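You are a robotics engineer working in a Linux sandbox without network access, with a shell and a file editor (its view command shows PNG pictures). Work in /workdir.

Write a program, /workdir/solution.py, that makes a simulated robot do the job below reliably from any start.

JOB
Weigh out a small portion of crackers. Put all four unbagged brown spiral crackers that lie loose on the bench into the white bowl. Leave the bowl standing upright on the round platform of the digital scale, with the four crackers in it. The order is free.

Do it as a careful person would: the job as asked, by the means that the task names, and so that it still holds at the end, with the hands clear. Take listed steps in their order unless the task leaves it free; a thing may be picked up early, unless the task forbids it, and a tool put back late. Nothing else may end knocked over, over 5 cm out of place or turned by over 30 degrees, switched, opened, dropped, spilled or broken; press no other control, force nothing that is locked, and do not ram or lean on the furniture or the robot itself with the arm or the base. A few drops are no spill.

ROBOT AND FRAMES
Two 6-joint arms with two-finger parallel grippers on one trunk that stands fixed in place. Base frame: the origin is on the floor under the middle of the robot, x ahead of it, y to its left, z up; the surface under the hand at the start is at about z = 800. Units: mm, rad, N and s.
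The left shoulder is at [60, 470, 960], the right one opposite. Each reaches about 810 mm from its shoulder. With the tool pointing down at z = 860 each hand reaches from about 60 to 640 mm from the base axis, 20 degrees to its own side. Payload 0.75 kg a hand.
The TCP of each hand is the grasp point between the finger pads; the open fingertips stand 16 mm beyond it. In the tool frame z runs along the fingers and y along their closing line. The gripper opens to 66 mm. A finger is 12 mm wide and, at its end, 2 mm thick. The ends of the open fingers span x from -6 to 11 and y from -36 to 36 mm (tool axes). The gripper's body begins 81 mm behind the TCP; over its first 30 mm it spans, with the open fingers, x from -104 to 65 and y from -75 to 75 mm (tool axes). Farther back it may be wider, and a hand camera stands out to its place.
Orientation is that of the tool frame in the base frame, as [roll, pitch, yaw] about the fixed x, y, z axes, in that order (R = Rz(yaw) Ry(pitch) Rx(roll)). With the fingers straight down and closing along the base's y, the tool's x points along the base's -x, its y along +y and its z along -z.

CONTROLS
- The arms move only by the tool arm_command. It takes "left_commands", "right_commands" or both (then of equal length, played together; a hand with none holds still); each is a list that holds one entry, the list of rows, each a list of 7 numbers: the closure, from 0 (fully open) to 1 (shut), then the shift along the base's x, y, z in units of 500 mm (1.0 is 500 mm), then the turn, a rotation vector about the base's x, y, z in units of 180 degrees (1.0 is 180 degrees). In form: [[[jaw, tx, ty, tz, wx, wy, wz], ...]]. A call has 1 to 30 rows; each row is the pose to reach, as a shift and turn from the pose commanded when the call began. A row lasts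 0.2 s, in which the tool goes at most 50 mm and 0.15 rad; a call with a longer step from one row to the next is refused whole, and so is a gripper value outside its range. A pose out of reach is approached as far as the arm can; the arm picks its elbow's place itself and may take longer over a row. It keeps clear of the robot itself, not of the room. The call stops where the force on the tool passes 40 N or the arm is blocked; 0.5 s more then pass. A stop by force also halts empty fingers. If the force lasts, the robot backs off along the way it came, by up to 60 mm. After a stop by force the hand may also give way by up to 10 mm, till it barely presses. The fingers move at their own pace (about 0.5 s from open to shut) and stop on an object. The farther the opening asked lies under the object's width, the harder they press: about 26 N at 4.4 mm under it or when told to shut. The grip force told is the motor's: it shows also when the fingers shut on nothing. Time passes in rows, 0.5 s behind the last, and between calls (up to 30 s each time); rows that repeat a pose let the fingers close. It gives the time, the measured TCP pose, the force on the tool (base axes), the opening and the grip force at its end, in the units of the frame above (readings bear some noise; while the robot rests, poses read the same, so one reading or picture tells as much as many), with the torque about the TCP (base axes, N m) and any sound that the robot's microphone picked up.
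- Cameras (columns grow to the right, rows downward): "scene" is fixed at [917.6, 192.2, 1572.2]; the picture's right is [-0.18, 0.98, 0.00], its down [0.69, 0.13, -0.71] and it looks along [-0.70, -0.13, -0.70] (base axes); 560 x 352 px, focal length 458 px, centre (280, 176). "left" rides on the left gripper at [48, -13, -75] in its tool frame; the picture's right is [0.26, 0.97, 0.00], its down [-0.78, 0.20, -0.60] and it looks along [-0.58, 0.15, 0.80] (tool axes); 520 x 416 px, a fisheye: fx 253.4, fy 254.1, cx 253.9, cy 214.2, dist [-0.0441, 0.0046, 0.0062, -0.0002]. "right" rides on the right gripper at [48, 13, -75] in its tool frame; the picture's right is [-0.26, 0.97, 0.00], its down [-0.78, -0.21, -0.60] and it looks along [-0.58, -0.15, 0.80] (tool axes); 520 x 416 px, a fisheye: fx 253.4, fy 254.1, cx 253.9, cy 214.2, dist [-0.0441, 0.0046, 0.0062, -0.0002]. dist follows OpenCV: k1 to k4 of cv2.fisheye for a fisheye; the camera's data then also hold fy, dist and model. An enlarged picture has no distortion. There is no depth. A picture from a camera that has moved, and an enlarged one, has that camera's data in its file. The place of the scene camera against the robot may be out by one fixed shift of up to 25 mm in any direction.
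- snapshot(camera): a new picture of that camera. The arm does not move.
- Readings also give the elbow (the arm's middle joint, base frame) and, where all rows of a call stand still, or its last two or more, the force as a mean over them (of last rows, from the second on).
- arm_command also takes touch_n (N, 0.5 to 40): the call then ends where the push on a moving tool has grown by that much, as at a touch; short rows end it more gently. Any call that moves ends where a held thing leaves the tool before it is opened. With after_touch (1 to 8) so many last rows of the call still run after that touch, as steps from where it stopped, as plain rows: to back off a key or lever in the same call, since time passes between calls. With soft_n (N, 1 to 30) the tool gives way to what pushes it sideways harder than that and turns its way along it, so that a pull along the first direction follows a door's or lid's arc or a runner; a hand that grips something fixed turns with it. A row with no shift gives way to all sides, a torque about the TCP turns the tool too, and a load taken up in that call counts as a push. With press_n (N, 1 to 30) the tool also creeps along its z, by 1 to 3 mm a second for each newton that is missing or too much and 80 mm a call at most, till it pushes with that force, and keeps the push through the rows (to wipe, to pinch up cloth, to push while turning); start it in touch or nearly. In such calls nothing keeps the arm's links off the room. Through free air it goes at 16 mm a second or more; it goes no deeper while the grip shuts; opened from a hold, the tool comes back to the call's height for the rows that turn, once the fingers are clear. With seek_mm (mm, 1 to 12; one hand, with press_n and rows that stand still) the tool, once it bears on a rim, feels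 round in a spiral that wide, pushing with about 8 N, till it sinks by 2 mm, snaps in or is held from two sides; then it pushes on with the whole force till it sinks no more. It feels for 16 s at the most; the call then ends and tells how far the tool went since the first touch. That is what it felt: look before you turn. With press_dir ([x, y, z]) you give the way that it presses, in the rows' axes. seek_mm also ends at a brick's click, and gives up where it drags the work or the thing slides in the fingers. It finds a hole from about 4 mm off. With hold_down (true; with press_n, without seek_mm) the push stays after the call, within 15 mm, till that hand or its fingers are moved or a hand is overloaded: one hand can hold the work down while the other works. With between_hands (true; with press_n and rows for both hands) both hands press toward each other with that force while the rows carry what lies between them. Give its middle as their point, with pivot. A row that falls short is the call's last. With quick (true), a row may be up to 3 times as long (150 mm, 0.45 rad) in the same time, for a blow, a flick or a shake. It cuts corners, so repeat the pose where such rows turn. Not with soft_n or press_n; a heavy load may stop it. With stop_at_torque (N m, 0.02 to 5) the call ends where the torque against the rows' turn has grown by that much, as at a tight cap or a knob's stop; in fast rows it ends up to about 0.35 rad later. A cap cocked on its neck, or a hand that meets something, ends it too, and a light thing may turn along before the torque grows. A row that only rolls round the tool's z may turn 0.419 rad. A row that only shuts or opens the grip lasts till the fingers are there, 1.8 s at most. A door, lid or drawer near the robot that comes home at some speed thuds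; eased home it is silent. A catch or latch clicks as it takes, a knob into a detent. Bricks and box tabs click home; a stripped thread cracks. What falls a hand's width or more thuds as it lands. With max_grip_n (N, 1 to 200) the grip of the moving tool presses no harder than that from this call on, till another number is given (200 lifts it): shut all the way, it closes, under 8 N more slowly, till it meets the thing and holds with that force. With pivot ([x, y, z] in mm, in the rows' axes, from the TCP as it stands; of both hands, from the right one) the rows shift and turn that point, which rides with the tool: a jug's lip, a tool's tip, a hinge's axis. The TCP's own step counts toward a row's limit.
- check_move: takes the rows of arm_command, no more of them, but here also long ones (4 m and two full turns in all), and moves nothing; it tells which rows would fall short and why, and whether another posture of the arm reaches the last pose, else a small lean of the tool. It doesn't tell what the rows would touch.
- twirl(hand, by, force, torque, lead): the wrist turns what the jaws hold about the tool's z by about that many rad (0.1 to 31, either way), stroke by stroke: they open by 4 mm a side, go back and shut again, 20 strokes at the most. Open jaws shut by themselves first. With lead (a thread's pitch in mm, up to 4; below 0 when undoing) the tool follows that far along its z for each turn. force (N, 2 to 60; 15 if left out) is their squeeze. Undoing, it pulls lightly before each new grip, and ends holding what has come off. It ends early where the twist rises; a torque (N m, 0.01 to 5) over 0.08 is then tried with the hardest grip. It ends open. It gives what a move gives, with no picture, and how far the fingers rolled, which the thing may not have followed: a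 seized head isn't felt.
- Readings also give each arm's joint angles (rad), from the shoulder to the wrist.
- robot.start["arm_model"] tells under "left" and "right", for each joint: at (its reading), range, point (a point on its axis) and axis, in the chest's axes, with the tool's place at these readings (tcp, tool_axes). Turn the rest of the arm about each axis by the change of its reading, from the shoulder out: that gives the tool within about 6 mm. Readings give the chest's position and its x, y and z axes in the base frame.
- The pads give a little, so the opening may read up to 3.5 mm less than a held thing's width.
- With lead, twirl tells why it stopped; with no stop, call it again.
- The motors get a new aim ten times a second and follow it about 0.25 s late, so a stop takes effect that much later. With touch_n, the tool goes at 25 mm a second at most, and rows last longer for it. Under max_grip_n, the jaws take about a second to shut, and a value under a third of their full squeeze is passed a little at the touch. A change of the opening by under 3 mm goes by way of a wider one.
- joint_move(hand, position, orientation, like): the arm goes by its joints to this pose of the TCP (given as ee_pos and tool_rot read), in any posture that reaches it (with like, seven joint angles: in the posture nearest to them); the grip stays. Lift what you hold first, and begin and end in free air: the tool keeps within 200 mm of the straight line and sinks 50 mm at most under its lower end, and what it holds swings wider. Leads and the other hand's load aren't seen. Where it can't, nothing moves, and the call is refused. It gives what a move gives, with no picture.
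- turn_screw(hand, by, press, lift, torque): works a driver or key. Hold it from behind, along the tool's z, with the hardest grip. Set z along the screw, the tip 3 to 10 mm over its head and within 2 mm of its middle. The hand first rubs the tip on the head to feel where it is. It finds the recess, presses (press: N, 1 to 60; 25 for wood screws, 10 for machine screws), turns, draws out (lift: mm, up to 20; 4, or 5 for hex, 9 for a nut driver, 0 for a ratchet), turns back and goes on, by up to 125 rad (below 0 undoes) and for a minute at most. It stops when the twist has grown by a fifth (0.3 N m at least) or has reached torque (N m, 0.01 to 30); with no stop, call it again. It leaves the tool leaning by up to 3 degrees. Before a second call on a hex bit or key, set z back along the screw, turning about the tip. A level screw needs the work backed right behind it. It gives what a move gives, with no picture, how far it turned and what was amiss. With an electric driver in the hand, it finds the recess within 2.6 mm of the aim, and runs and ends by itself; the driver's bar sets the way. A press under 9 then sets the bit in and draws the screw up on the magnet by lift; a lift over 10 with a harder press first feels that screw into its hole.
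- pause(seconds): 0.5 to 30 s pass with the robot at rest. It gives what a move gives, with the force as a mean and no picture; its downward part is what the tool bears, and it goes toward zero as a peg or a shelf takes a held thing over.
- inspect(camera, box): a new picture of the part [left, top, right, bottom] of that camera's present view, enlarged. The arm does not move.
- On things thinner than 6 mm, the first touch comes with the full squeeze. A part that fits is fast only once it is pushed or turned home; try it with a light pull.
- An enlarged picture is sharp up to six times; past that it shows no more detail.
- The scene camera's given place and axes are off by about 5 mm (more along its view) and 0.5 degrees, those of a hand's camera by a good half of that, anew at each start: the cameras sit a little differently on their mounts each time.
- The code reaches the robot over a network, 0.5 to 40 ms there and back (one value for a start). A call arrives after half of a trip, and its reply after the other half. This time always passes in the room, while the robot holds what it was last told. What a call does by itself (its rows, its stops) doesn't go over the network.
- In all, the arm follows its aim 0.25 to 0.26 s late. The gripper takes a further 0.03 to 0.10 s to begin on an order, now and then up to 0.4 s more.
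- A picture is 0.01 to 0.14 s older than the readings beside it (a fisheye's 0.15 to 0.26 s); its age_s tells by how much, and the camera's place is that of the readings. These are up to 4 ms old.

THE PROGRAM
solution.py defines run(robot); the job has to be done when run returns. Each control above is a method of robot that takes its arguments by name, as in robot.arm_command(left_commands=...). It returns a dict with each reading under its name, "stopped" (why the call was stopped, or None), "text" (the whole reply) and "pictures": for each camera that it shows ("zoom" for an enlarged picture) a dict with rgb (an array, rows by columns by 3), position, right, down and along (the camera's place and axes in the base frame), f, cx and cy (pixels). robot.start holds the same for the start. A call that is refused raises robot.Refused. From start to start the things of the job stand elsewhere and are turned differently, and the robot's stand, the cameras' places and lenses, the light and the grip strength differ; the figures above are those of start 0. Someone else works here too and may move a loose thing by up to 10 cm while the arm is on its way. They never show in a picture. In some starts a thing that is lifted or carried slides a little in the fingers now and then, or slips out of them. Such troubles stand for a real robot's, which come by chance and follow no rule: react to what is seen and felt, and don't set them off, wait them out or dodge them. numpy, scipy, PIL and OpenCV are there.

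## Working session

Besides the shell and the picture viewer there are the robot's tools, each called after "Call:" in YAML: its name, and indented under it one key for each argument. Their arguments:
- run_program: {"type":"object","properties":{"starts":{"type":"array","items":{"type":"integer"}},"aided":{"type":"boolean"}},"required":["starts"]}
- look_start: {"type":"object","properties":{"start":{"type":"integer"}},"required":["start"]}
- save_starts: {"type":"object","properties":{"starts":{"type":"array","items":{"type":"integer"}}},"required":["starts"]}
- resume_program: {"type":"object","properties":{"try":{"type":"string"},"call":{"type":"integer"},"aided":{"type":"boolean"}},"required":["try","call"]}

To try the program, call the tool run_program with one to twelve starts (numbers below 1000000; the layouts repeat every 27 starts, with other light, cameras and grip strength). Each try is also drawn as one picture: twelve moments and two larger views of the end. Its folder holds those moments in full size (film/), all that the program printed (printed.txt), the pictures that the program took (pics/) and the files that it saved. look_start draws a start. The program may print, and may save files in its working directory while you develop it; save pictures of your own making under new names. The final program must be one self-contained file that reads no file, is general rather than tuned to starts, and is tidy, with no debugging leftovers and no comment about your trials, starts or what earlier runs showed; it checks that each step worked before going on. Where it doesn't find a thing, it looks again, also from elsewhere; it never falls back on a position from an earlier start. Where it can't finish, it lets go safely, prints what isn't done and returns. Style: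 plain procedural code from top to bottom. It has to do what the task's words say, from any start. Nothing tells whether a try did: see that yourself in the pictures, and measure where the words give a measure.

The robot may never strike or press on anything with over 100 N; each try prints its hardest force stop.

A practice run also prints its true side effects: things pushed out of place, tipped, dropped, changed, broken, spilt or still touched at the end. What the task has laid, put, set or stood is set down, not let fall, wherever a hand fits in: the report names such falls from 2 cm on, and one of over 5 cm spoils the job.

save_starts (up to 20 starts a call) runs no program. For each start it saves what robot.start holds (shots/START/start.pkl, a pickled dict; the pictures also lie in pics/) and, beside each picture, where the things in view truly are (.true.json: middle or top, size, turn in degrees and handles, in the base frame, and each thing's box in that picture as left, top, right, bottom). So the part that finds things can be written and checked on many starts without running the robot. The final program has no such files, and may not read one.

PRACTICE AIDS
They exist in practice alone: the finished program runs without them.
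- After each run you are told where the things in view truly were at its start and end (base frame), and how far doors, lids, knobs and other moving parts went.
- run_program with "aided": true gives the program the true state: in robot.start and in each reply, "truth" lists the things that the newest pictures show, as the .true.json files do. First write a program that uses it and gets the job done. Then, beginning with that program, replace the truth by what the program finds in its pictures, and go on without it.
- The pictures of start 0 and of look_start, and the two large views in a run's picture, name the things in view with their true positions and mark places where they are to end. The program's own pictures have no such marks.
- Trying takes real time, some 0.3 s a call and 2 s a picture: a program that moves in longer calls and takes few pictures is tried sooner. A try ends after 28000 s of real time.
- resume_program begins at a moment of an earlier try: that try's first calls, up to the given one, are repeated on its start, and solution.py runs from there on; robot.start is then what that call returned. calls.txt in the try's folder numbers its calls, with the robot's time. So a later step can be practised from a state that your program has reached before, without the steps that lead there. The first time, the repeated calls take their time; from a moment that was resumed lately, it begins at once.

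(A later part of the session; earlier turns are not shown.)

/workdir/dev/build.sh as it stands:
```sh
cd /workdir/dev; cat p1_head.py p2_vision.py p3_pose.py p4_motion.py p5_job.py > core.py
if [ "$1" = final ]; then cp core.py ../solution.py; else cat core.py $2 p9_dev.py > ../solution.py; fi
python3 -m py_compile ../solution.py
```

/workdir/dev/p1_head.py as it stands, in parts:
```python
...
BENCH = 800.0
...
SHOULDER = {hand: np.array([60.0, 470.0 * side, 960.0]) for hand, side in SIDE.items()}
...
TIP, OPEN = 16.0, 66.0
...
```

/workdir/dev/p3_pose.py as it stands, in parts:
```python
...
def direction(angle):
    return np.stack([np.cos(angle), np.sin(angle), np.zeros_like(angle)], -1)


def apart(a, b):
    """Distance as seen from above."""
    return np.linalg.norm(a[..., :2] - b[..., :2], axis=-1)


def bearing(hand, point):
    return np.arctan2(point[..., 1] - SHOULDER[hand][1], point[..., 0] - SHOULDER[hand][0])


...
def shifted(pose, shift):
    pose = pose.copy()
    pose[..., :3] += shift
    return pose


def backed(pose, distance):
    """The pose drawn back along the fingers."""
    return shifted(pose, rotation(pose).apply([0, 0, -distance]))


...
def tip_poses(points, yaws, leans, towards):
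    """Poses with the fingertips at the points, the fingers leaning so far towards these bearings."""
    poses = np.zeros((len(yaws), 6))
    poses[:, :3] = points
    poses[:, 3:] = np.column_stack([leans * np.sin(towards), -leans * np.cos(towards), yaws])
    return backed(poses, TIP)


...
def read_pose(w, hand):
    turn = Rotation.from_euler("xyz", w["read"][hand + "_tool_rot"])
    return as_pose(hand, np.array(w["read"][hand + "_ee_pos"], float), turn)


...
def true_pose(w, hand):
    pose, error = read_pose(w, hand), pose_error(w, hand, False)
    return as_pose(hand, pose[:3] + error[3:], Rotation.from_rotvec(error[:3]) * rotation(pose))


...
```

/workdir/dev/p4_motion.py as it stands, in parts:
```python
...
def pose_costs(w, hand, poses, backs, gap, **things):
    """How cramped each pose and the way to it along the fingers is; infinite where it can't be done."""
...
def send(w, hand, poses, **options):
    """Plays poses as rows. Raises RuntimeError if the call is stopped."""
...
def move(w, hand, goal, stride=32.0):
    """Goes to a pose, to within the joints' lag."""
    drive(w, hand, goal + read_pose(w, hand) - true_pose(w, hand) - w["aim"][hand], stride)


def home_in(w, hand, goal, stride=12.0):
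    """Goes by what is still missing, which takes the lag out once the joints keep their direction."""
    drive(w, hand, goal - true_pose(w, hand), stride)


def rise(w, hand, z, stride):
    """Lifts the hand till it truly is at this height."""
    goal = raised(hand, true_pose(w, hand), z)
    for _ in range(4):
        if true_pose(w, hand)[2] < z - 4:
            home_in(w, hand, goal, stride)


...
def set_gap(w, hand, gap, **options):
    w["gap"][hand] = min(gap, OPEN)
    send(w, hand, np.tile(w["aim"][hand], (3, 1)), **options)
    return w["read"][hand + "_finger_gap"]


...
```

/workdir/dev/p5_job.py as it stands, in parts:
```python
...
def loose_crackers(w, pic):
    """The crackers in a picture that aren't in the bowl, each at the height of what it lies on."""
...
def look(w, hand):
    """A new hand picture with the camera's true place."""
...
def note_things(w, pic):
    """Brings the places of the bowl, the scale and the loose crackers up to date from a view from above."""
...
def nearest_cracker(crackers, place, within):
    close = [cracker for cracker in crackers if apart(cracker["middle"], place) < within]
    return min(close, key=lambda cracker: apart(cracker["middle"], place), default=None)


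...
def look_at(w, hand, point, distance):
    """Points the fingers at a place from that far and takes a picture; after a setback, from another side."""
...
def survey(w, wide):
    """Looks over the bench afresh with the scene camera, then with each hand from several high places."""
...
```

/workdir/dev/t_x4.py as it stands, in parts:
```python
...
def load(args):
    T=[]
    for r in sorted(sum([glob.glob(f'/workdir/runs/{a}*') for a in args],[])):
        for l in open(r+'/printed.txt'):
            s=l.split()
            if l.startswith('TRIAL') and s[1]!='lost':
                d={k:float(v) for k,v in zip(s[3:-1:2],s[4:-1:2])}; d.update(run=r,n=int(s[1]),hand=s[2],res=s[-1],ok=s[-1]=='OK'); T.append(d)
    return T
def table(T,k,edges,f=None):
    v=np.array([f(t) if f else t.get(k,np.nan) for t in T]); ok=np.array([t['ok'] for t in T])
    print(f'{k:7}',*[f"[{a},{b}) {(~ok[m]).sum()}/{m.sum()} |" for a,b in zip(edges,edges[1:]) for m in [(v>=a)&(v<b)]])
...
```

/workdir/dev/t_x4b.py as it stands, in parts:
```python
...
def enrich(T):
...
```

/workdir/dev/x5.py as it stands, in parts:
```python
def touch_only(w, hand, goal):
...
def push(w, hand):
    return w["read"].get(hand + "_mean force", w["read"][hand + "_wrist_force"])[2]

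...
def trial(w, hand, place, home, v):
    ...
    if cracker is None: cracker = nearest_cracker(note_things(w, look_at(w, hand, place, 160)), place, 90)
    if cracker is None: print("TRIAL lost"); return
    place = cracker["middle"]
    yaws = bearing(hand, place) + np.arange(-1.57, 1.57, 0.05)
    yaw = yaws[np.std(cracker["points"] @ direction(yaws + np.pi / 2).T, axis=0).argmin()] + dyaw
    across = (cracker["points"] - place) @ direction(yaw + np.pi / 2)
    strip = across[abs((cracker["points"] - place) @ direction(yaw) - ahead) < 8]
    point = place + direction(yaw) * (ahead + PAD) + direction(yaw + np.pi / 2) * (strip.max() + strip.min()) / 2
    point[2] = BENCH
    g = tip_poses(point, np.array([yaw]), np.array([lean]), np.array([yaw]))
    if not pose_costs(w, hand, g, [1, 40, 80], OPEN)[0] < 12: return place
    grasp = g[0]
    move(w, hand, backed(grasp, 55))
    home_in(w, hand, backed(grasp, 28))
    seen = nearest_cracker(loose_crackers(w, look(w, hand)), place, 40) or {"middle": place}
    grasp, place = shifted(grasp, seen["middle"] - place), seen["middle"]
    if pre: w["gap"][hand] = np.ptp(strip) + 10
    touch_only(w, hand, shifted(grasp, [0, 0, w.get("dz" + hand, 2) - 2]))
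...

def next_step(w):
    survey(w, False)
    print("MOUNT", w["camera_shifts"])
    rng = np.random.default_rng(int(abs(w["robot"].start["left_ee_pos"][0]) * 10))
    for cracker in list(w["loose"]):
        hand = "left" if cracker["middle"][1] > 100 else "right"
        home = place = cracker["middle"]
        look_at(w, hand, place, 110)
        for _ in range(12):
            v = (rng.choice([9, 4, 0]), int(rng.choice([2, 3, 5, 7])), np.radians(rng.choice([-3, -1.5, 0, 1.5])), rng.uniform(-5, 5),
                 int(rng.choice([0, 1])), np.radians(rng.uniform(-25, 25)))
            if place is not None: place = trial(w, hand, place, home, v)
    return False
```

```bash
cd /workdir/dev; cat > t_x5.py <<'E'
from t_x4b import *
T=enrich(load(sys.argv[1:])); pickle.dump(T,open('/tmp/T.pkl','wb'))
print(len(T),{r:sum(t['res']==r for t in T) for r in('OK','FAIL','STOP')})
for m in('squirt','stay','moved'):
    print(m); U=[dict(t,ok=t['mode']!=m if m!='moved' else abs(t['a'][0])<4) for t in T]
    table(U,'to',[-9,2,6,12]);table(U,'grip',[0,2.5,4,6,8,30]);table(U,'pre',[0,.5,2]);table(U,'lean',[-12,-2.3,-.8,.8,2.3,12]);table(U,'ahead',[-9,-3,-1,1.5,3.5,9]);table(U,'size',[37,38,41,42,45])
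    table(U,'roll',[-3,-.5,.5,3]);table(U,'dyaw',[0,8,16,41],lambda t:abs(t['dyaw']))
for t in T:
    if not t['ok']: print(t['run'][-2:],t['n'],t['hand'],t['size'],*[f"{k} {t.get(k,np.nan):.{d}f}" for k,d in(('to',0),('grip',0),('pre',0),('lean',1),('ahead',0),('roll',1),('rel',0),('side',1),('dz',1),('w',0))],[t.get(k) for k in('gap','gap1','gap2','gap3')],t['a'],t['b'][:2],t['res'])
E
python3 t_x5.py 017
```

```text
226 {'OK': 188, 'FAIL': 34, 'STOP': 4}
squirt
to      [-9,2) 5/73 | [2,6) 4/77 | [6,12) 2/76 |
grip    [0,2.5) 1/57 | [2.5,4) 1/59 | [4,6) 4/52 | [6,8) 5/58 | [8,30) 0/0 |
pre     [0,0.5) 4/84 | [0.5,2) 7/142 |
lean    [-12,-2.3) 2/45 | [-2.3,-0.8) 2/57 | [-0.8,0.8) 5/57 | [0.8,2.3) 2/67 | [2.3,12) 0/0 |
ahead   [-9,-3) 0/29 | [-3,-1) 1/52 | [-1,1.5) 4/66 | [1.5,3.5) 3/45 | [3.5,9) 3/34 |
size    [37,38) 1/60 | [38,41) 6/72 | [41,42) 1/55 | [42,45) 3/39 |
roll    [-3,-0.5) 0/6 | [-0.5,0.5) 11/209 | [0.5,3) 0/11 |
dyaw    [0,8) 2/73 | [8,16) 6/69 | [16,41) 3/84 |
stay
to      [-9,2) 2/73 | [2,6) 10/77 | [6,12) 15/76 |
grip    [0,2.5) 5/57 | [2.5,4) 10/59 | [4,6) 7/52 | [6,8) 5/58 | [8,30) 0/0 |
pre     [0,0.5) 18/84 | [0.5,2) 9/142 |
lean    [-12,-2.3) 8/45 | [-2.3,-0.8) 3/57 | [-0.8,0.8) 4/57 | [0.8,2.3) 12/67 | [2.3,12) 0/0 |
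ahead   [-9,-3) 4/29 | [-3,-1) 6/52 | [-1,1.5) 4/66 | [1.5,3.5) 9/45 | [3.5,9) 4/34 |
size    [37,38) 5/60 | [38,41) 19/72 | [41,42) 2/55 | [42,45) 1/39 |
roll    [-3,-0.5) 2/6 | [-0.5,0.5) 19/209 | [0.5,3) 6/11 |
dyaw    [0,8) 10/73 | [8,16) 9/69 | [16,41) 8/84 |
moved
to      [-9,2) 32/73 | [2,6) 24/77 | [6,12) 10/76 |
grip    [0,2.5) 14/57 | [2.5,4) 15/59 | [4,6) 21/52 | [6,8) 16/58 | [8,30) 0/0 |
pre     [0,0.5) 25/84 | [0.5,2) 41/142 |
lean    [-12,-2.3) 18/45 | [-2.3,-0.8) 14/57 | [-0.8,0.8) 19/57 | [0.8,2.3) 15/67 | [2.3,12) 0/0 |
ahead   [-9,-3) 9/29 | [-3,-1) 13/52 | [-1,1.5) 17/66 | [1.5,3.5) 13/45 | [3.5,9) 14/34 |
size    [37,38) 23/60 | [38,41) 14/72 | [41,42) 15/55 | [42,45) 14/39 |
roll    [-3,-0.5) 1/6 | [-0.5,0.5) 63/209 | [0.5,3) 2/11 |
dyaw    [0,8) 19/73 | [8,16) 18/69 | [16,41) 29/84 |
12 498 r 41 to 0 grip 5 pre 0 lean 0.1 ahead 5 roll 0.1 rel 170 side 0.6 dz 0.9 w 39 [0.0, 0.0, 0.0, 0.0] (-137, -24, 0, 20, 0) (-137, -24) FAIL
12 621 l 40 to 0 grip 7 pre 0 lean -1.3 ahead 4 roll 0.1 rel 4 side -0.2 dz 0.2 w 40 [0.0, 0.0, 0.0, 0.0] (-39, 9, 0, -15, 0) (-39, 9) FAIL
12 639 l 40 to 4 grip 3 pre 0 lean 1.8 ahead -3 roll 0.3 rel -21 side 1.9 dz 1.2 w 43 [31.1, 31.1, 0.0, 0.0] (1, 1, 0, 0, 0) (1, 0) FAIL
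12 658 l 40 to 9 grip 7 pre 1 lean 1.6 ahead -3 roll 0.5 rel 16 side -0.1 dz 0.3 w 38 [40.9, 39.5, 5.2, 5.2] (0, 0, 0, 0, 1) (0, 2) FAIL
12 675 l 40 to 4 grip 3 pre 0 lean -2.8 ahead -2 roll 0.5 rel -1 side -0.2 dz -0.3 w 39 [39.2, 39.2, 0.0, 0.0] (0, 0, 0, 0, 1) (-1, 0) FAIL
12 692 l 40 to 4 grip 2 pre 0 lean 1.7 ahead -1 roll 0.1 rel -22 side 0.9 dz 1.5 w 42 [0.0, 0.0, 0.0, 0.0] (0, -1, 0, -2, 0) (0, -1) FAIL
12 713 l 40 to 4 grip 3 pre 0 lean -1.4 ahead -4 roll 0.4 rel -15 side 1.7 dz 0.7 w 40 [0.0, 0.0, 0.0, 0.0] (0, -4, 0, 0, 0) (0, -4) FAIL
12 733 l 40 to 4 grip 5 pre 1 lean 0.3 ahead 3 roll 0.7 rel -4 side 0.8 dz 1.2 w 39 [0.0, 0.0, 0.0, 0.0] (0, -2, 0, 0, 0) (0, -2) FAIL
12 751 l 40 to 9 grip 3 pre 0 lean 1.4 ahead -4 roll 0.4 rel -31 side -0.4 dz -0.1 w 41 [0.0, 0.0, 0.0, 0.0] (0, 0, 0, 0, 0) (0, 0) FAIL
13 455 r 37 to 4 grip 2 pre 0 lean 0.0 ahead 1 roll -0.2 rel -177 side 2.5 dz -0.2 w 37 [60.5, 47.8, 0.0, 0.0] (0, 0, 0, 0, 0) (0, 0) FAIL
13 1098 l 40 to 4 grip 7 pre 0 lean -2.7 ahead 1 roll -0.2 rel -167 side nan dz nan w nan [None, None, None, None] (16, 0, 0, 29, 0) (16, 0) STOP
13 1141 l 40 to 9 grip 2 pre 1 lean -1.6 ahead 2 roll -0.0 rel 169 side -0.8 dz -0.1 w 41 [46.2, 46.2, 0.2, 0.2] (0, 0, 0, 0, 0) (0, 0) FAIL
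20 260 r 37 to 0 grip 2 pre 0 lean 1.2 ahead 4 roll -0.2 rel -3 side 1.3 dz 0.3 w 35 [34.2, 34.2, 0.9, 0.9] (0, 1, 0, 0, 2) (0, -3) FAIL
20 374 r 44 to 9 grip 5 pre 1 lean 1.4 ahead 2 roll -0.2 rel 12 side -2.6 dz -0.4 w 43 [0.0, 0.0, 0.0, 0.0] (-37, 6, 0, -34, 0) (-37, 6) FAIL
20 404 r 41 to 9 grip 5 pre 1 lean -0.1 ahead -4 roll 0.0 rel 13 side -3.0 dz -0.2 w 41 [40.2, None, None, None] (2, -5, 0, 4, 0) (4, -4) STOP
20 787 l 40 to 9 grip 5 pre 0 lean -2.8 ahead 4 roll -0.0 rel -165 side -0.7 dz 0.0 w 39 [62.8, 51.1, 15.3, 15.3] (0, 0, 0, 0, 0) (0, 0) FAIL
20 807 l 40 to 0 grip 7 pre 1 lean -2.7 ahead 3 roll 0.2 rel -169 side 0.4 dz 0.1 w 38 [39.9, 39.9, None, None] (0, 0, 0, 0, 0) (15, -1) STOP
20 848 l 40 to 9 grip 2 pre 1 lean 0.1 ahead 1 roll 0.1 rel -164 side -2.7 dz -0.3 w 39 [42.1, 25.6, 0.0, 0.0] (1, -1, 0, 0, 0) (32, 1) FAIL
21 59 r 44 to 4 grip 5 pre 1 lean -0.4 ahead -3 roll -0.2 rel 11 side -0.7 dz -0.5 w 44 [0.0, 0.0, 0.0, 0.0] (-32, -9, 0, 38, 0) (-32, -9) FAIL
21 706 l 40 to 9 grip 3 pre 0 lean 1.5 ahead -3 roll -0.6 rel 169 side 1.3 dz -0.0 w 41 [61.2, 44.6, 0.0, 0.0] (0, 0, 0, 0, 0) (0, 0) FAIL
24 57 r 44 to 4 grip 7 pre 1 lean -1.6 ahead -0 roll -0.2 rel 8 side -0.0 dz -0.2 w 45 [0.0, 0.0, 0.0, 0.0] (-47, -2, 0, 77, 0) (-47, -2) FAIL
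24 80 r 44 to 9 grip 7 pre 0 lean -0.9 ahead -2 roll -0.1 rel -170 side -0.1 dz 2.4 w 44 [3.7, 0.0, 0.0, 0.0] (-3, 0, 0, 9, 0) (-3, 0) FAIL
24 403 r 37 to 0 grip 3 pre 0 lean 1.5 ahead 3 roll -0.3 rel 148 side -1.3 dz 0.3 w 40 [0.0, 0.0, 0.0, 0.0] (-41, 23, 0, -104, 0) (-41, 23) FAIL
24 720 l 40 to 9 grip 5 pre 0 lean 1.4 ahead 2 roll 0.5 rel 168 side -3.4 dz -0.2 w 41 [58.1, 38.7, 0.0, 0.0] (0, 0, 0, 0, 0) (1, 2) FAIL
24 738 l 40 to 9 grip 7 pre 0 lean -3.0 ahead 2 roll -0.2 rel 180 side -4.5 dz -0.6 w 39 [55.9, 39.4, 0.0, 0.0] (0, 0, 0, 0, 0) (0, 0) FAIL
24 779 l 40 to 9 grip 2 pre 0 lean 1.4 ahead 1 roll 0.3 rel -179 side -2.7 dz -0.3 w 40 [59.4, 42.9, 0.0, 0.0] (0, 0, 0, 0, 0) (0, -2) FAIL
24 821 l 40 to 4 grip 3 pre 0 lean 1.5 ahead 1 roll -0.3 rel -19 side 2.4 dz -0.4 w 41 [46.0, 45.5, 0.0, 0.0] (0, 0, 0, 0, 0) (0, 1) FAIL
24 863 l 40 to 4 grip 7 pre 1 lean 0.1 ahead -0 roll -0.2 rel 8 side 4.0 dz -0.2 w 40 [42.7, 28.8, 0.0, 0.0] (0, 5, 0, 0, 0) (-25, 0) FAIL
24 883 l 40 to 4 grip 3 pre 1 lean 2.0 ahead -3 roll 0.1 rel 154 side -1.5 dz -0.1 w 43 [50.2, 39.4, 0.0, 0.0] (0, 0, 0, 0, 0) (0, 0) FAIL
24 901 l 40 to 0 grip 5 pre 1 lean -0.0 ahead 4 roll 0.3 rel -166 side -1.5 dz -0.2 w 40 [0.0, 0.0, 0.0, 0.0] (36, -2, 0, 6, 0) (36, -2) FAIL
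24 917 l 40 to 9 grip 3 pre 1 lean 1.6 ahead 2 roll 0.5 rel 169 side -3.2 dz -0.2 w 43 [46.9, 29.7, 0.0, 0.0] (0, 0, 0, 0, 0) (0, 3) FAIL
24 935 l 40 to 9 grip 5 pre 1 lean -3.0 ahead 5 roll 0.4 rel 158 side -1.0 dz -0.3 w 43 [29.9, 27.7, 0.0, 0.0] (0, 0, 0, 0, 0) (0, 2) FAIL
t4 212 r 37 to 0 grip 7 pre 1 lean 1.9 ahead 2 roll -0.3 rel 155 side 0.3 dz 0.0 w 37 [33.5, 33.5, 33.5, None] (-8, 0, 0, -18, 0) (-8, 0) STOP
t4 233 r 37 to 9 grip 3 pre 0 lean -2.7 ahead 2 roll 0.1 rel 161 side 1.9 dz -0.1 w 37 [57.8, 45.6, 9.2, 9.2] (0, 0, 0, 0, 0) (0, 0) FAIL
t4 279 r 37 to 9 grip 5 pre 0 lean -2.8 ahead -5 roll 0.2 rel -178 side -0.9 dz -0.2 w 36 [36.5, 36.2, 0.0, 0.0] (0, -2, 0, 0, 0) (0, -2) FAIL
t4 550 r 41 to 4 grip 3 pre 1 lean -0.5 ahead 2 roll -1.5 rel -171 side -0.4 dz 0.9 w 42 [0.0, 0.0, 0.0, 0.0] (1, -9, -1, 0, 0) (1, -9) FAIL
t4 713 l 40 to 9 grip 7 pre 0 lean -3.5 ahead 4 roll -0.4 rel 16 side 3.4 dz -0.7 w 39 [56.7, 45.9, 0.0, 0.0] (0, 0, 0, 0, 0) (0, 0) FAIL
t4 885 l 40 to 4 grip 5 pre 0 lean -3.1 ahead 2 roll 0.5 rel 158 side 0.2 dz -0.1 w 42 [37.8, 37.5, 0.0, 0.0] (-8, 4, 0, -17, 0) (-8, 4) FAIL
```

```bash
cd /workdir/dev; python3 - <<'E'
import pickle,numpy as np
from t_x4 import table
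T=pickle.load(open('/tmp/T.pkl','rb'))
for to in (0,4,9):
    U=[t for t in T if t['to']==to and t['pre']==1]; print('to',to); table(U,'grip',[0,2.5,4,6,8])
    for g in (2,3,5,7): print('  g',g,'stall',sum(t.get('gap',0)-t.get('gap3',99)>1 for t in U if t['grip']==g and t['ok']), 'force',np.percentile([t['force'] for t in U if t['grip']==g and t['ok']],[0,50,100]),'moved',sorted(abs(t['a'][0]) for t in U if t['grip']==g))
print([ (t['F'],t['up'],t['dz']) for t in T if t['to']==0 and 'dz' in t][:40])
print([round(t['gap2']-t['gap3'],1) for t in T if t['ok'] and t['gap2']-t['gap3']>.3])
print(np.percentile([t['gap3']-t['w'] for t in T if t['ok']],[0,2,10,50,90,100]))
print(sorted(t['b'][4] for t in T if t['ok'])[-20:])
for r in sorted({t['run'] for t in T}): print(r[-7:],*[np.percentile([t['touch'] for t in T if t['run']==r and t['hand']==h],[0,50,100]) for h in 'lr'])
E
grep -h STOPPED ../runs/017*/printed.txt; python3 - <<'E'
import re,glob,numpy as np
from numpy import array
np.set_printoptions(suppress=True,precision=1)
for f in glob.glob('/workdir/runs/017*/printed.txt'):
    M=eval(re.search('MOUNT (.*)',open(f).read())[1])
    print([(len(v),np.median(v,0),np.ptp(v,axis=0)) for v in M.values()])
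E
```

```text
to 0
grip    [0,2.5) 0/14 | [2.5,4) 0/12 | [4,6) 1/8 | [6,8) 2/9 |
  g 2 stall 0 force [1.7  3.55 4.5 ] moved [0, 0, 0, 0, 0, 1, 2, 2, 3, 3, 3, 4, 4, 8]
  g 3 stall 0 force [2.   3.05 4.2 ] moved [0, 1, 1, 2, 2, 2, 2, 2, 4, 4, 5, 7]
  g 5 stall 0 force [4.1 5.  6.9] moved [0, 2, 4, 4, 7, 8, 10, 36]
  g 7 stall 0 force [6.3 6.8 9.4] moved [0, 0, 0, 1, 2, 3, 4, 8, 9]
to 4
grip    [0,2.5) 0/12 | [2.5,4) 2/13 | [4,6) 2/12 | [6,8) 2/14 |
  g 2 stall 1 force [2.1  3.55 4.5 ] moved [0, 0, 0, 0, 0, 1, 3, 4, 4, 5, 6, 11]
  g 3 stall 0 force [2.8 3.9 5. ] moved [0, 0, 0, 0, 1, 1, 2, 2, 3, 4, 5, 5, 7]
  g 5 stall 0 force [5.1 6.5 7.5] moved [0, 0, 0, 1, 2, 2, 3, 4, 4, 9, 16, 32]
  g 7 stall 0 force [4.7 6.6 8.4] moved [0, 0, 0, 0, 0, 0, 0, 0, 2, 2, 3, 3, 10, 47]
to 9
grip    [0,2.5) 2/9 | [2.5,4) 1/13 | [4,6) 3/14 | [6,8) 1/12 |
  g 2 stall 6 force [1.6 3.4 4.1] moved [0, 0, 0, 0, 0, 0, 1, 2, 11]
  g 3 stall 5 force [1.2 3.2 5.9] moved [0, 0, 0, 0, 0, 0, 0, 0, 0, 0, 1, 2, 4]
  g 5 stall 3 force [3.2 6.3 7.4] moved [0, 0, 0, 0, 0, 0, 0, 1, 1, 2, 5, 8, 12, 37]
  g 7 stall 1 force [4.2 5.9 9. ] moved [0, 0, 0, 0, 0, 0, 1, 2, 2, 4, 7, 14]
[(0.3, 0.1, 0.1), (-0.5, 0.4, 0.2), (-0.7, 0.1, 0.2), (-1.5, 0.3, 0.0), (0.3, 0.5, 0.0), (-1.6, 0.3, -0.0), (-0.4, 0.2, 0.4), (-1.5, 1.0, 0.2), (1.4, 0.1, 0.1), (0.1, 0.8, 0.9), (-1.1, 0.2, -0.2), (1.1, -0.0, 0.2), (0.8, 0.0, -0.3), (-0.6, -0.1, 0.3), (-0.4, -0.0, -0.3), (0.7, 0.1, 0.1), (-0.8, 0.1, 0.1), (-2.7, 0.1, 0.7), (-0.7, 0.2, 0.3), (0.2, 0.0, 0.4), (-0.4, 0.3, 0.1), (-1.1, 0.5, 0.3), (-1.2, 0.0, -0.1), (-2.4, -0.2, 0.0), (-1.4, 0.0, 0.2), (1.5, -0.1, 0.3), (-1.4, 0.2, -0.2), (-0.7, 0.3, 0.3), (-1.0, 0.1, 0.1), (0.0, 0.0, 0.2), (1.1, 0.0, 0.2), (-0.3, 0.1, 0.0), (-1.3, 0.3, 0.0), (-2.0, 0.0, 0.1), (0.8, -0.0, -0.1), (-3.3, -0.0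, 0.2), (-2.7, 0.1, 0.1), (-2.1, 0.0, 0.0), (-0.9, -0.1, -0.2), (-0.6, -0.2, 0.1)]
[0.4, 0.4, 1.4, 0.5]
[-10.4    -6.704  -5.1    -2.5     0.2     2.4  ]
[1, 1, 1, 1, 1, 1, 1, 1, 1, 1, 1, 1, 1, 2, 2, 2, 2, 2, 2, 3]
start12 [-0.5   1.35  4.2 ] [-3.5  2.7  4.2]
start13 [-0.3   3.85  5.2 ] [-1.2  1.5  3.1]
start20 [-0.8  0.6  2. ] [-2.4  1.8  4.7]
start21 [1.5  4.15 6.7 ] [0.8 2.  3.4]
start24 [1.9  3.35 4.9 ] [-1.2  3.   4.5]
_start4 [-0.9  1.   3.1] [-2.3   0.45  4.4 ]
STOPPED stopped in row 1 (left hand): the held thing left the tool; the commanded pose is now the 
STOPPED stopped in row 3 (right hand): the held thing left the tool; the commanded pose is now the
STOPPED stopped in row 3 (left hand): the held thing left the tool; the commanded pose is now the 
STOPPED stopped in row 3 (right hand): the held thing left the tool; the commanded pose is now the
STOPPED stopped in row 4 (right hand): the held thing left the tool; the commanded pose is now the
[(5, array([ 1.9, -0.3, -3. ]), array([0.4, 0.2, 0.3])), (4, array([-1.6, -2.2,  5.1]), array([0.7, 0.4, 0.5]))]
[(5, array([ 0.4, -0.1, -2.4]), array([0.2, 0.4, 0.6])), (4, array([-0.4,  0.6, -2.7]), array([0.6, 0.2, 0.3]))]
[(5, array([-1. ,  1.7,  2.3]), array([4.7, 4. , 7.6])), (5, array([-3.8, -2.7,  1.8]), array([0.3, 0.3, 0.3]))]
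[(5, array([-1.2,  3.9,  1. ]), array([0.3, 0.4, 0.3])), (5, array([-2. , -1. ,  6.1]), array([0.3, 0.4, 0.5]))]
[(4, array([ 4.5, -2.4, -1.8]), array([0.3, 0.4, 0.6])), (5, array([-1.3,  1.3,  0.4]), array([0.1, 0.5, 0.6]))]
[(5, array([ 3.7, -3. , -3. ]), array([0.3, 0.4, 0.3])), (5, array([2.2, 1.1, 1.2]), array([0.4, 0.5, 0.3]))]
```

```bash
cd /workdir/dev; python3 - <<'E'
s=open('x5.py').read()
s=s[:s.index('def next_step')]
s=s.replace('point[2] = BENCH\n','point[2] = BENCH + max(10.5 * np.sin(lean), -1.5 * np.sin(lean))\n')
s+='''
def truth_of(w, place):
    c = [np.array(t['centre'], float) for t in w['read'].get('truth', []) if t['name'] == 'spiral cracker']
    return min(c, key=lambda c: apart(c, place), default=place * np.nan)

def drag(w, hand, place, home, v):
    rake, press, lean, sign = v
    cracker = nearest_cracker(loose_crackers(w, look(w, hand)), place, 60)
    if cracker is None: cracker = nearest_cracker(note_things(w, look_at(w, hand, place, 160)), place, 90)
    if cracker is None: print("DRAG lost"); return
    place = cracker["middle"]
    yaw = bearing(hand, place)
    far = ((cracker["points"] - place) @ direction(yaw)).max()
    point = place + direction(yaw) * (10.5 + rake * (far + 4))
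    point[2] = BENCH + 10.5 * np.sin(lean) + 4 * (1 - rake)
    g = tip_poses(point, np.array([yaw]), np.array([lean]), np.array([yaw]))
    if not pose_costs(w, hand, g, [1, 40, 80], 30)[0] < 12 or not pose_costs(w, hand, shifted(g, -direction(yaw) * 35), [1], 30)[0] < 12: return place
    goal = g[0]
    if nearest_cracker([c for c in w["loose"] if apart(c["middle"], place) > 40], place - direction(yaw) * 35, 62) or place[0] < w["platform"][0] - 130: return place
    move(w, hand, backed(goal, 55))
    home_in(w, hand, backed(goal, 28))
    w["gap"][hand] = 20 if rake else 14
    touch_only(w, hand, goal)
    t0 = true_pose(w, hand); c0 = truth_of(w, place); n = w["robot"].n; log = []
    try:
        for k in range(4):
            step = -direction(yaw) * 11
            send(w, hand, np.array([shifted(w["aim"][hand], step * f) for f in (.25, .5, .75, 1, 1, 1)]), **({"press_n": press, "press_dir": [0, 0, -1]} if press else {}))
            d = (true_pose(w, hand) - t0)
            log.append(f"({-d[:3] @ direction(yaw):.0f} z {d[2]:.1f} F {push(w, hand):.0f} c {-(truth_of(w, place) - c0) @ direction(yaw):.0f})")
    except RuntimeError as e:
        log.append(str(e)[:80])
    print(f"DRAG {n} {hand[0]} rake {rake} press {press} lean {np.degrees(lean):.0f} dist {apart(place, SHOULDER[hand]):.0f} touch {t0[2] - goal[2]:.1f}", *log, (truth_of(w, place) - c0))
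    if press: print(w["read"]["text"][:300])
    place = truth_of(w, place)
    rise(w, hand, t0[2] + 40, 12)
    send(w, hand, w["aim"][hand][None])
    set_gap(w, hand, OPEN, max_grip_n=200)
    home_in(w, hand, backed(true_pose(w, hand), 50))
    if press: w["aim"][hand][2] = read_pose(w, hand)[2] + 9
    return place

def next_step(w):
    survey(w, False)
    rng = np.random.default_rng(int(abs(w["robot"].start["left_ee_pos"][0]) * 10) + 1)
    for cracker in list(w["loose"]):
        hand = "left" if cracker["middle"][1] > 100 else "right"
        home = place = cracker["middle"]
        look_at(w, hand, place, 110)
        for k in range(12):
            v = (rng.choice([1, -1]), int(rng.choice([1, 2, 3])), np.radians(rng.choice([-14, -10, -6, -1, -1, 3, 6, 10, 14])), rng.uniform(-4, 2),
                 1, np.radians(rng.uniform(-1, 1) * rng.choice([25, 25, 90])))
            if place is not None and k % 4 == 0 and apart(place, home) < 15:
                place = drag(w, hand, place, home, (rng.integers(2), int(rng.choice([0, 0, 2])), np.radians(rng.choice([8, 14, 20])), 1))
            if place is not None: place = trial(w, hand, place, home, v)
    return False
'''
open('x6.py','w').write(s)
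E
sh build.sh dev x6.py
```

```text
(no output)
```

Call:
run_program:
  starts: [13,20,21,24,4,14]
  aided: true

```text
start 13: the program ran to its end; ended at 1290 s after 984 calls; force stops 0; side effects: loose cracker on the floor; picture: runs/018_start13/film.png
truly, at the start (base frame, mm): spiral cracker middle [445.0, -172.0, 802.0], turned 154.0 degrees; weighing bowl middle [341.0, -27.0, 828.0], turned -86.0 degrees; spiral cracker middle [316.0, -176.0, 803.0], turned -167.0 degrees; spiral cracker middle [285.0, -311.0, 803.0], turned 47.0 degrees; spiral cracker middle [456.0, 313.0, 803.0], turned 107.0 degrees; round scale platform middle [480.0, 120.0, 831.0], turned -90.0 degrees; power key middle [380.0, 101.0, 826.0], slid to -0.0 (shut 0.0, open 2.0); tare key middle [380.0, 78.0, 826.0], slid to -0.0 (shut 0.0, open 2.0); digital scale middle [450.0, 120.0, 814.0], turned -90.0 degrees; see-through lid middle [563.0, -341.0, 806.0], turned -42.0 degrees; bucket lid middle [472.0, -522.0, 981.0], turned -90.0 degrees; round flowered jar middle [469.0, -518.0, 886.0], turned 110.0 degrees; label bowl middle [673.0, 193.0, 822.0], turned -90.0 degrees; zip bag bundle middle [697.0, -159.0, 806.0], turned -91.0 degrees; snack label middle [677.0, 191.0, 810.0], turned -112.0 degrees; zip bag middle [713.0, -161.0, 813.0]
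truly, at the end (base frame, mm): spiral cracker middle [446.0, -181.0, 802.0], turned 61.0 degrees; weighing bowl middle [375.0, -70.0, 828.0], turned -86.0 degrees; spiral cracker middle [328.0, -148.0, 803.0], turned -100.0 degrees; spiral cracker middle [273.0, -540.0, 3.0], turned -5.0 degrees; spiral cracker middle [449.0, 260.0, 803.0], turned 70.0 degrees; round scale platform middle [480.0, 120.0, 831.0], turned -90.0 degrees; bucket lid middle [472.0, -522.0, 981.0], turned -90.0 degrees; round flowered jar middle [469.0, -518.0, 886.0], turned 110.0 degrees; see-through lid middle [563.0, -341.0, 806.0], turned -42.0 degrees; power key middle [380.0, 101.0, 826.0], slid to -0.0 (shut 0.0, open 2.0); digital scale middle [450.0, 120.0, 814.0], turned -90.0 degrees; cheese stick bag middle [602.0, 384.0, 813.0], turned 132.0 degrees; tare key middle [380.0, 78.0, 826.0], slid to -0.0 (shut 0.0, open 2.0)
truly, parts that move: power key slides from 0 (shut) to 2 (open) mm: -0 at the start, -0 to -0 on the way, -0 at the end; tare key slides from 0 (shut) to 2 (open) mm: -0 at the start, -0 to -0 on the way, -0 at the end; tape roll turns from 0 (shut) to 360 (open) degrees: 0 at the start, 0 to 0 on the way, 0 at the end

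start 20: the program ran to its end; ended at 1604 s after 1246 calls; force stops 0; side effects: none; picture: runs/018_start20/film.png
truly, at the start (base frame, mm): spiral cracker middle [417.0, -175.0, 802.0], turned 8.0 degrees; weighing bowl middle [346.0, -34.0, 828.0], turned 96.0 degrees; spiral cracker middle [282.0, -207.0, 803.0], turned -69.0 degrees; spiral cracker middle [327.0, -299.0, 803.0], turned 49.0 degrees; spiral cracker middle [371.0, 341.0, 803.0], turned 107.0 degrees; round scale platform middle [430.0, 120.0, 831.0], turned -90.0 degrees; tare key middle [330.0, 78.0, 826.0], slid to -0.0 (shut 0.0, open 2.0); power key middle [330.0, 101.0, 826.0], slid to -0.0 (shut 0.0, open 2.0); digital scale middle [400.0, 120.0, 814.0], turned -90.0 degrees; see-through lid middle [513.0, -341.0, 806.0], turned -42.0 degrees; bucket lid middle [422.0, -522.0, 981.0], turned -90.0 degrees; cracker crumb middle [595.0, -276.0, 803.0], turned -90.0 degrees; round flowered jar middle [419.0, -518.0, 886.0], turned 110.0 degrees; zip bag bundle middle [647.0, -159.0, 806.0], turned -91.0 degrees; label bowl middle [623.0, 193.0, 822.0], turned -90.0 degrees; snack label middle [616.0, 197.0, 809.0], turned -80.0 degrees
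truly, at the end (base frame, mm): spiral cracker middle [407.0, -176.0, 802.0], turned -32.0 degrees; weighing bowl middle [346.0, -34.0, 828.0], turned 96.0 degrees; spiral cracker middle [273.0, -204.0, 803.0], turned -173.0 degrees; spiral cracker middle [322.0, -317.0, 803.0], turned 71.0 degrees; spiral cracker middle [383.0, 336.0, 803.0], turned -159.0 degrees; round scale platform middle [430.0, 120.0, 831.0], turned -90.0 degrees; bucket lid middle [422.0, -522.0, 981.0], turned -90.0 degrees; round flowered jar middle [419.0, -518.0, 886.0], turned 110.0 degrees; see-through lid middle [513.0, -341.0, 806.0], turned -42.0 degrees; cheese stick bag middle [552.0, 384.0, 813.0], turned 132.0 degrees; power key middle [330.0, 101.0, 826.0], slid to -0.0 (shut 0.0, open 2.0); digital scale middle [400.0, 120.0, 814.0], turned -90.0 degrees; tare key middle [330.0, 78.0, 826.0], slid to -0.0 (shut 0.0, open 2.0)
truly, parts that move: tare key slides from 0 (shut) to 2 (open) mm: -0 at the start, -0 to -0 on the way, -0 at the end; power key slides from 0 (shut) to 2 (open) mm: -0 at the start, -0 to -0 on the way, -0 at the end

start 21: the program ran to its end; ended at 1261 s after 970 calls; force stops 0; side effects: none; picture: runs/018_start21/film.png
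truly, at the start (base frame, mm): spiral cracker middle [375.0, -257.0, 802.0], turned 107.0 degrees; weighing bowl middle [373.0, -48.0, 828.0], turned 2.0 degrees; spiral cracker middle [376.0, -157.0, 803.0], turned -163.0 degrees; spiral cracker middle [278.0, -251.0, 803.0], turned 73.0 degrees; spiral cracker middle [458.0, 396.0, 803.0], turned -74.0 degrees; round scale platform middle [480.0, 120.0, 831.0], turned -90.0 degrees; tare key middle [380.0, 78.0, 826.0], slid to -0.0 (shut 0.0, open 2.0); power key middle [380.0, 101.0, 826.0], slid to -0.0 (shut 0.0, open 2.0); digital scale middle [450.0, 120.0, 814.0], turned -90.0 degrees; see-through lid middle [563.0, -341.0, 806.0], turned -42.0 degrees; bucket lid middle [472.0, -522.0, 981.0], turned -90.0 degrees; round flowered jar middle [469.0, -518.0, 886.0], turned 110.0 degrees; cracker crumb middle [645.0, -276.0, 803.0], turned -90.0 degrees; zip bag bundle middle [697.0, -159.0, 806.0], turned -91.0 degrees; label bowl middle [673.0, 193.0, 822.0], turned -90.0 degrees; snack label middle [677.0, 191.0, 810.0], turned -112.0 degrees
truly, at the end (base frame, mm): spiral cracker middle [375.0, -253.0, 802.0], turned 142.0 degrees; weighing bowl middle [371.0, -26.0, 828.0], turned 0.0 degrees; spiral cracker middle [375.0, -153.0, 803.0], turned -138.0 degrees; spiral cracker middle [273.0, -253.0, 803.0], turned 38.0 degrees; spiral cracker middle [458.0, 431.0, 803.0], turned -39.0 degrees; round scale platform middle [480.0, 120.0, 831.0], turned -90.0 degrees; bucket lid middle [472.0, -522.0, 981.0], turned -90.0 degrees; round flowered jar middle [469.0, -518.0, 886.0], turned 110.0 degrees; power key middle [380.0, 101.0, 826.0], slid to -0.0 (shut 0.0, open 2.0); see-through lid middle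 [563.0, -341.0, 806.0], turned -42.0 degrees; digital scale middle [450.0, 120.0, 814.0], turned -90.0 degrees; tare key middle [380.0, 78.0, 826.0], slid to -0.0 (shut 0.0, open 2.0); cheese stick bag middle [602.0, 384.0, 813.0], turned 132.0 degrees
truly, parts that move: tare key slides from 0 (shut) to 2 (open) mm: -0 at the start, -0 to -0 on the way, -0 at the end; power key slides from 0 (shut) to 2 (open) mm: -0 at the start, -0 to -0 on the way, -0 at the end

start 24: the program ran to its end; ended at 1424 s after 1046 calls; force stops 0; side effects: none; picture: runs/018_start24/film.png
truly, at the start (base frame, mm): spiral cracker middle [382.0, -118.0, 802.0], turned 178.0 degrees; weighing bowl middle [343.0, -3.0, 828.0], turned 3.0 degrees; spiral cracker middle [324.0, -206.0, 803.0], turned -117.0 degrees; spiral cracker middle [248.0, -153.0, 803.0], turned 108.0 degrees; spiral cracker middle [248.0, 373.0, 803.0], turned 65.0 degrees; round scale platform middle [430.0, 170.0, 831.0], turned -90.0 degrees; tare key middle [330.0, 128.0, 826.0], slid to -0.0 (shut 0.0, open 2.0); power key middle [330.0, 151.0, 826.0], slid to -0.0 (shut 0.0, open 2.0); digital scale middle [400.0, 170.0, 814.0], turned -90.0 degrees; see-through lid middle [513.0, -291.0, 806.0], turned -42.0 degrees; bucket lid middle [422.0, -472.0, 981.0], turned -90.0 degrees; zip bag bundle middle [647.0, -109.0, 806.0], turned -91.0 degrees; round flowered jar middle [419.0, -468.0, 886.0], turned 110.0 degrees; zip bag middle [663.0, -111.0, 813.0]; zip bag middle [669.0, -112.0, 813.0]; zip bag middle [672.0, -106.0, 812.0]
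truly, at the end (base frame, mm): spiral cracker middle [346.0, -87.0, 802.0], turned -62.0 degrees; weighing bowl middle [343.0, -3.0, 828.0], turned 3.0 degrees; spiral cracker middle [317.0, -333.0, 803.0], turned -106.0 degrees; spiral cracker middle [318.0, -210.0, 803.0], turned 171.0 degrees; spiral cracker middle [237.0, 368.0, 803.0], turned 57.0 degrees; round scale platform middle [430.0, 170.0, 831.0], turned -90.0 degrees; bucket lid middle [422.0, -472.0, 981.0], turned -90.0 degrees; round flowered jar middle [419.0, -468.0, 886.0], turned 110.0 degrees; power key middle [330.0, 151.0, 826.0], slid to -0.0 (shut 0.0, open 2.0); digital scale middle [400.0, 170.0, 814.0], turned -90.0 degrees; tare key middle [330.0, 128.0, 826.0], slid to -0.0 (shut 0.0, open 2.0); see-through lid middle [513.0, -291.0, 806.0], turned -42.0 degrees; cheese stick bag middle [551.0, 434.0, 813.0], turned 132.0 degrees
truly, parts that move: tare key slides from 0 (shut) to 2 (open) mm: -0 at the start, -0 to -0 on the way, -0 at the end; power key slides from 0 (shut) to 2 (open) mm: -0 at the start, -0 to -0 on the way, -0 at the end

start 4: the program ran to its end; ended at 1379 s after 1046 calls; force stops 0; side effects: none; picture: runs/018_start4/film.png
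truly, at the start (base frame, mm): spiral cracker middle [467.0, -99.0, 802.0], turned -127.0 degrees; weighing bowl middle [332.0, -54.0, 828.0], turned 95.0 degrees; spiral cracker middle [314.0, -245.0, 803.0], turned -104.0 degrees; spiral cracker middle [385.0, -175.0, 803.0], turned -173.0 degrees; spiral cracker middle [454.0, 416.0, 803.0], turned 52.0 degrees; round scale platform middle [480.0, 170.0, 831.0], turned -90.0 degrees; tare key middle [380.0, 128.0, 826.0], slid to -0.0 (shut 0.0, open 2.0); power key middle [380.0, 151.0, 826.0], slid to -0.0 (shut 0.0, open 2.0); bucket lid middle [472.0, -472.0, 981.0], turned -90.0 degrees; see-through lid middle [563.0, -291.0, 806.0], turned -42.0 degrees; digital scale middle [450.0, 170.0, 814.0], turned -90.0 degrees; round flowered jar middle [469.0, -468.0, 886.0], turned 110.0 degrees; zip bag bundle middle [697.0, -109.0, 806.0], turned -91.0 degrees; zip bag middle [713.0, -111.0, 813.0]; zip bag middle [719.0, -112.0, 813.0]; zip bag middle [722.0, -106.0, 812.0]
truly, at the end (base frame, mm): spiral cracker middle [430.0, -118.0, 802.0], turned -118.0 degrees; weighing bowl middle [332.0, -54.0, 828.0], turned 95.0 degrees; spiral cracker middle [317.0, -251.0, 803.0], turned -36.0 degrees; spiral cracker middle [357.0, -199.0, 803.0], turned -125.0 degrees; spiral cracker middle [453.0, 412.0, 803.0], turned -133.0 degrees; round scale platform middle [480.0, 170.0, 831.0], turned -90.0 degrees; bucket lid middle [472.0, -472.0, 981.0], turned -90.0 degrees; round flowered jar middle [469.0, -468.0, 886.0], turned 110.0 degrees; power key middle [380.0, 151.0, 826.0], slid to -0.0 (shut 0.0, open 2.0); tare key middle [380.0, 128.0, 826.0], slid to -0.0 (shut 0.0, open 2.0); digital scale middle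 [450.0, 170.0, 814.0], turned -90.0 degrees; see-through lid middle [563.0, -291.0, 806.0], turned -42.0 degrees; cheese stick bag middle [599.0, 437.0, 810.0]
truly, parts that move: tare key slides from 0 (shut) to 2 (open) mm: -0 at the start, -0 to -0 on the way, -0 at the end; power key slides from 0 (shut) to 2 (open) mm: -0 at the start, -0 to -0 on the way, -0 at the end; tape roll turns from 0 (shut) to 360 (open) degrees: 0 at the start, 0 to 0 on the way, 0 at the end

start 14: the program ran to its end; ended at 1357 s after 1074 calls; force stops 0; side effects: none; picture: runs/018_start14/film.png
truly, at the start (base frame, mm): spiral cracker middle [541.0, -94.0, 802.0], turned 26.0 degrees; weighing bowl middle [394.0, -69.0, 828.0], turned -64.0 degrees; spiral cracker middle [321.0, -246.0, 803.0], turned 159.0 degrees; spiral cracker middle [425.0, -222.0, 803.0], turned -166.0 degrees; spiral cracker middle [501.0, 274.0, 803.0], turned 124.0 degrees; round scale platform middle [530.0, 120.0, 831.0], turned -90.0 degrees; tare key middle [430.0, 78.0, 826.0], slid to -0.0 (shut 0.0, open 2.0); power key middle [430.0, 101.0, 826.0], slid to -0.0 (shut 0.0, open 2.0); digital scale middle [500.0, 120.0, 814.0], turned -90.0 degrees; bucket lid middle [522.0, -522.0, 981.0], turned -90.0 degrees; see-through lid middle [613.0, -341.0, 806.0], turned -42.0 degrees; round flowered jar middle [519.0, -518.0, 886.0], turned 110.0 degrees
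truly, at the end (base frame, mm): spiral cracker middle [525.0, -90.0, 802.0], turned -32.0 degrees; weighing bowl middle [394.0, -69.0, 828.0], turned -64.0 degrees; spiral cracker middle [324.0, -234.0, 803.0], turned 114.0 degrees; spiral cracker middle [430.0, -216.0, 803.0], turned 165.0 degrees; spiral cracker middle [537.0, 277.0, 803.0], turned -126.0 degrees; round scale platform middle [530.0, 120.0, 831.0], turned -90.0 degrees; bucket lid middle [522.0, -522.0, 981.0], turned -90.0 degrees; round flowered jar middle [519.0, -518.0, 886.0], turned 110.0 degrees; power key middle [430.0, 101.0, 826.0], slid to -0.0 (shut 0.0, open 2.0)
truly, parts that move: tare key slides from 0 (shut) to 2 (open) mm: -0 at the start, -0 to -0 on the way, -0 at the end; power key slides from 0 (shut) to 2 (open) mm: -0 at the start, -0 to -0 on the way, -0 at the end; left stock cupboard door turns from 0 (shut) to 108 (open) degrees: 0 at the start, 0 to 0 on the way, 0 at the end; right stock cupboard door turns from 0 (shut) to 108 (open) degrees: 0 at the start, 0 to 0 on the way, 0 at the end; tape roll turns from 0 (shut) to 360 (open) degrees: 0 at the start, 0 to 0 on the way, 0 at the end
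```

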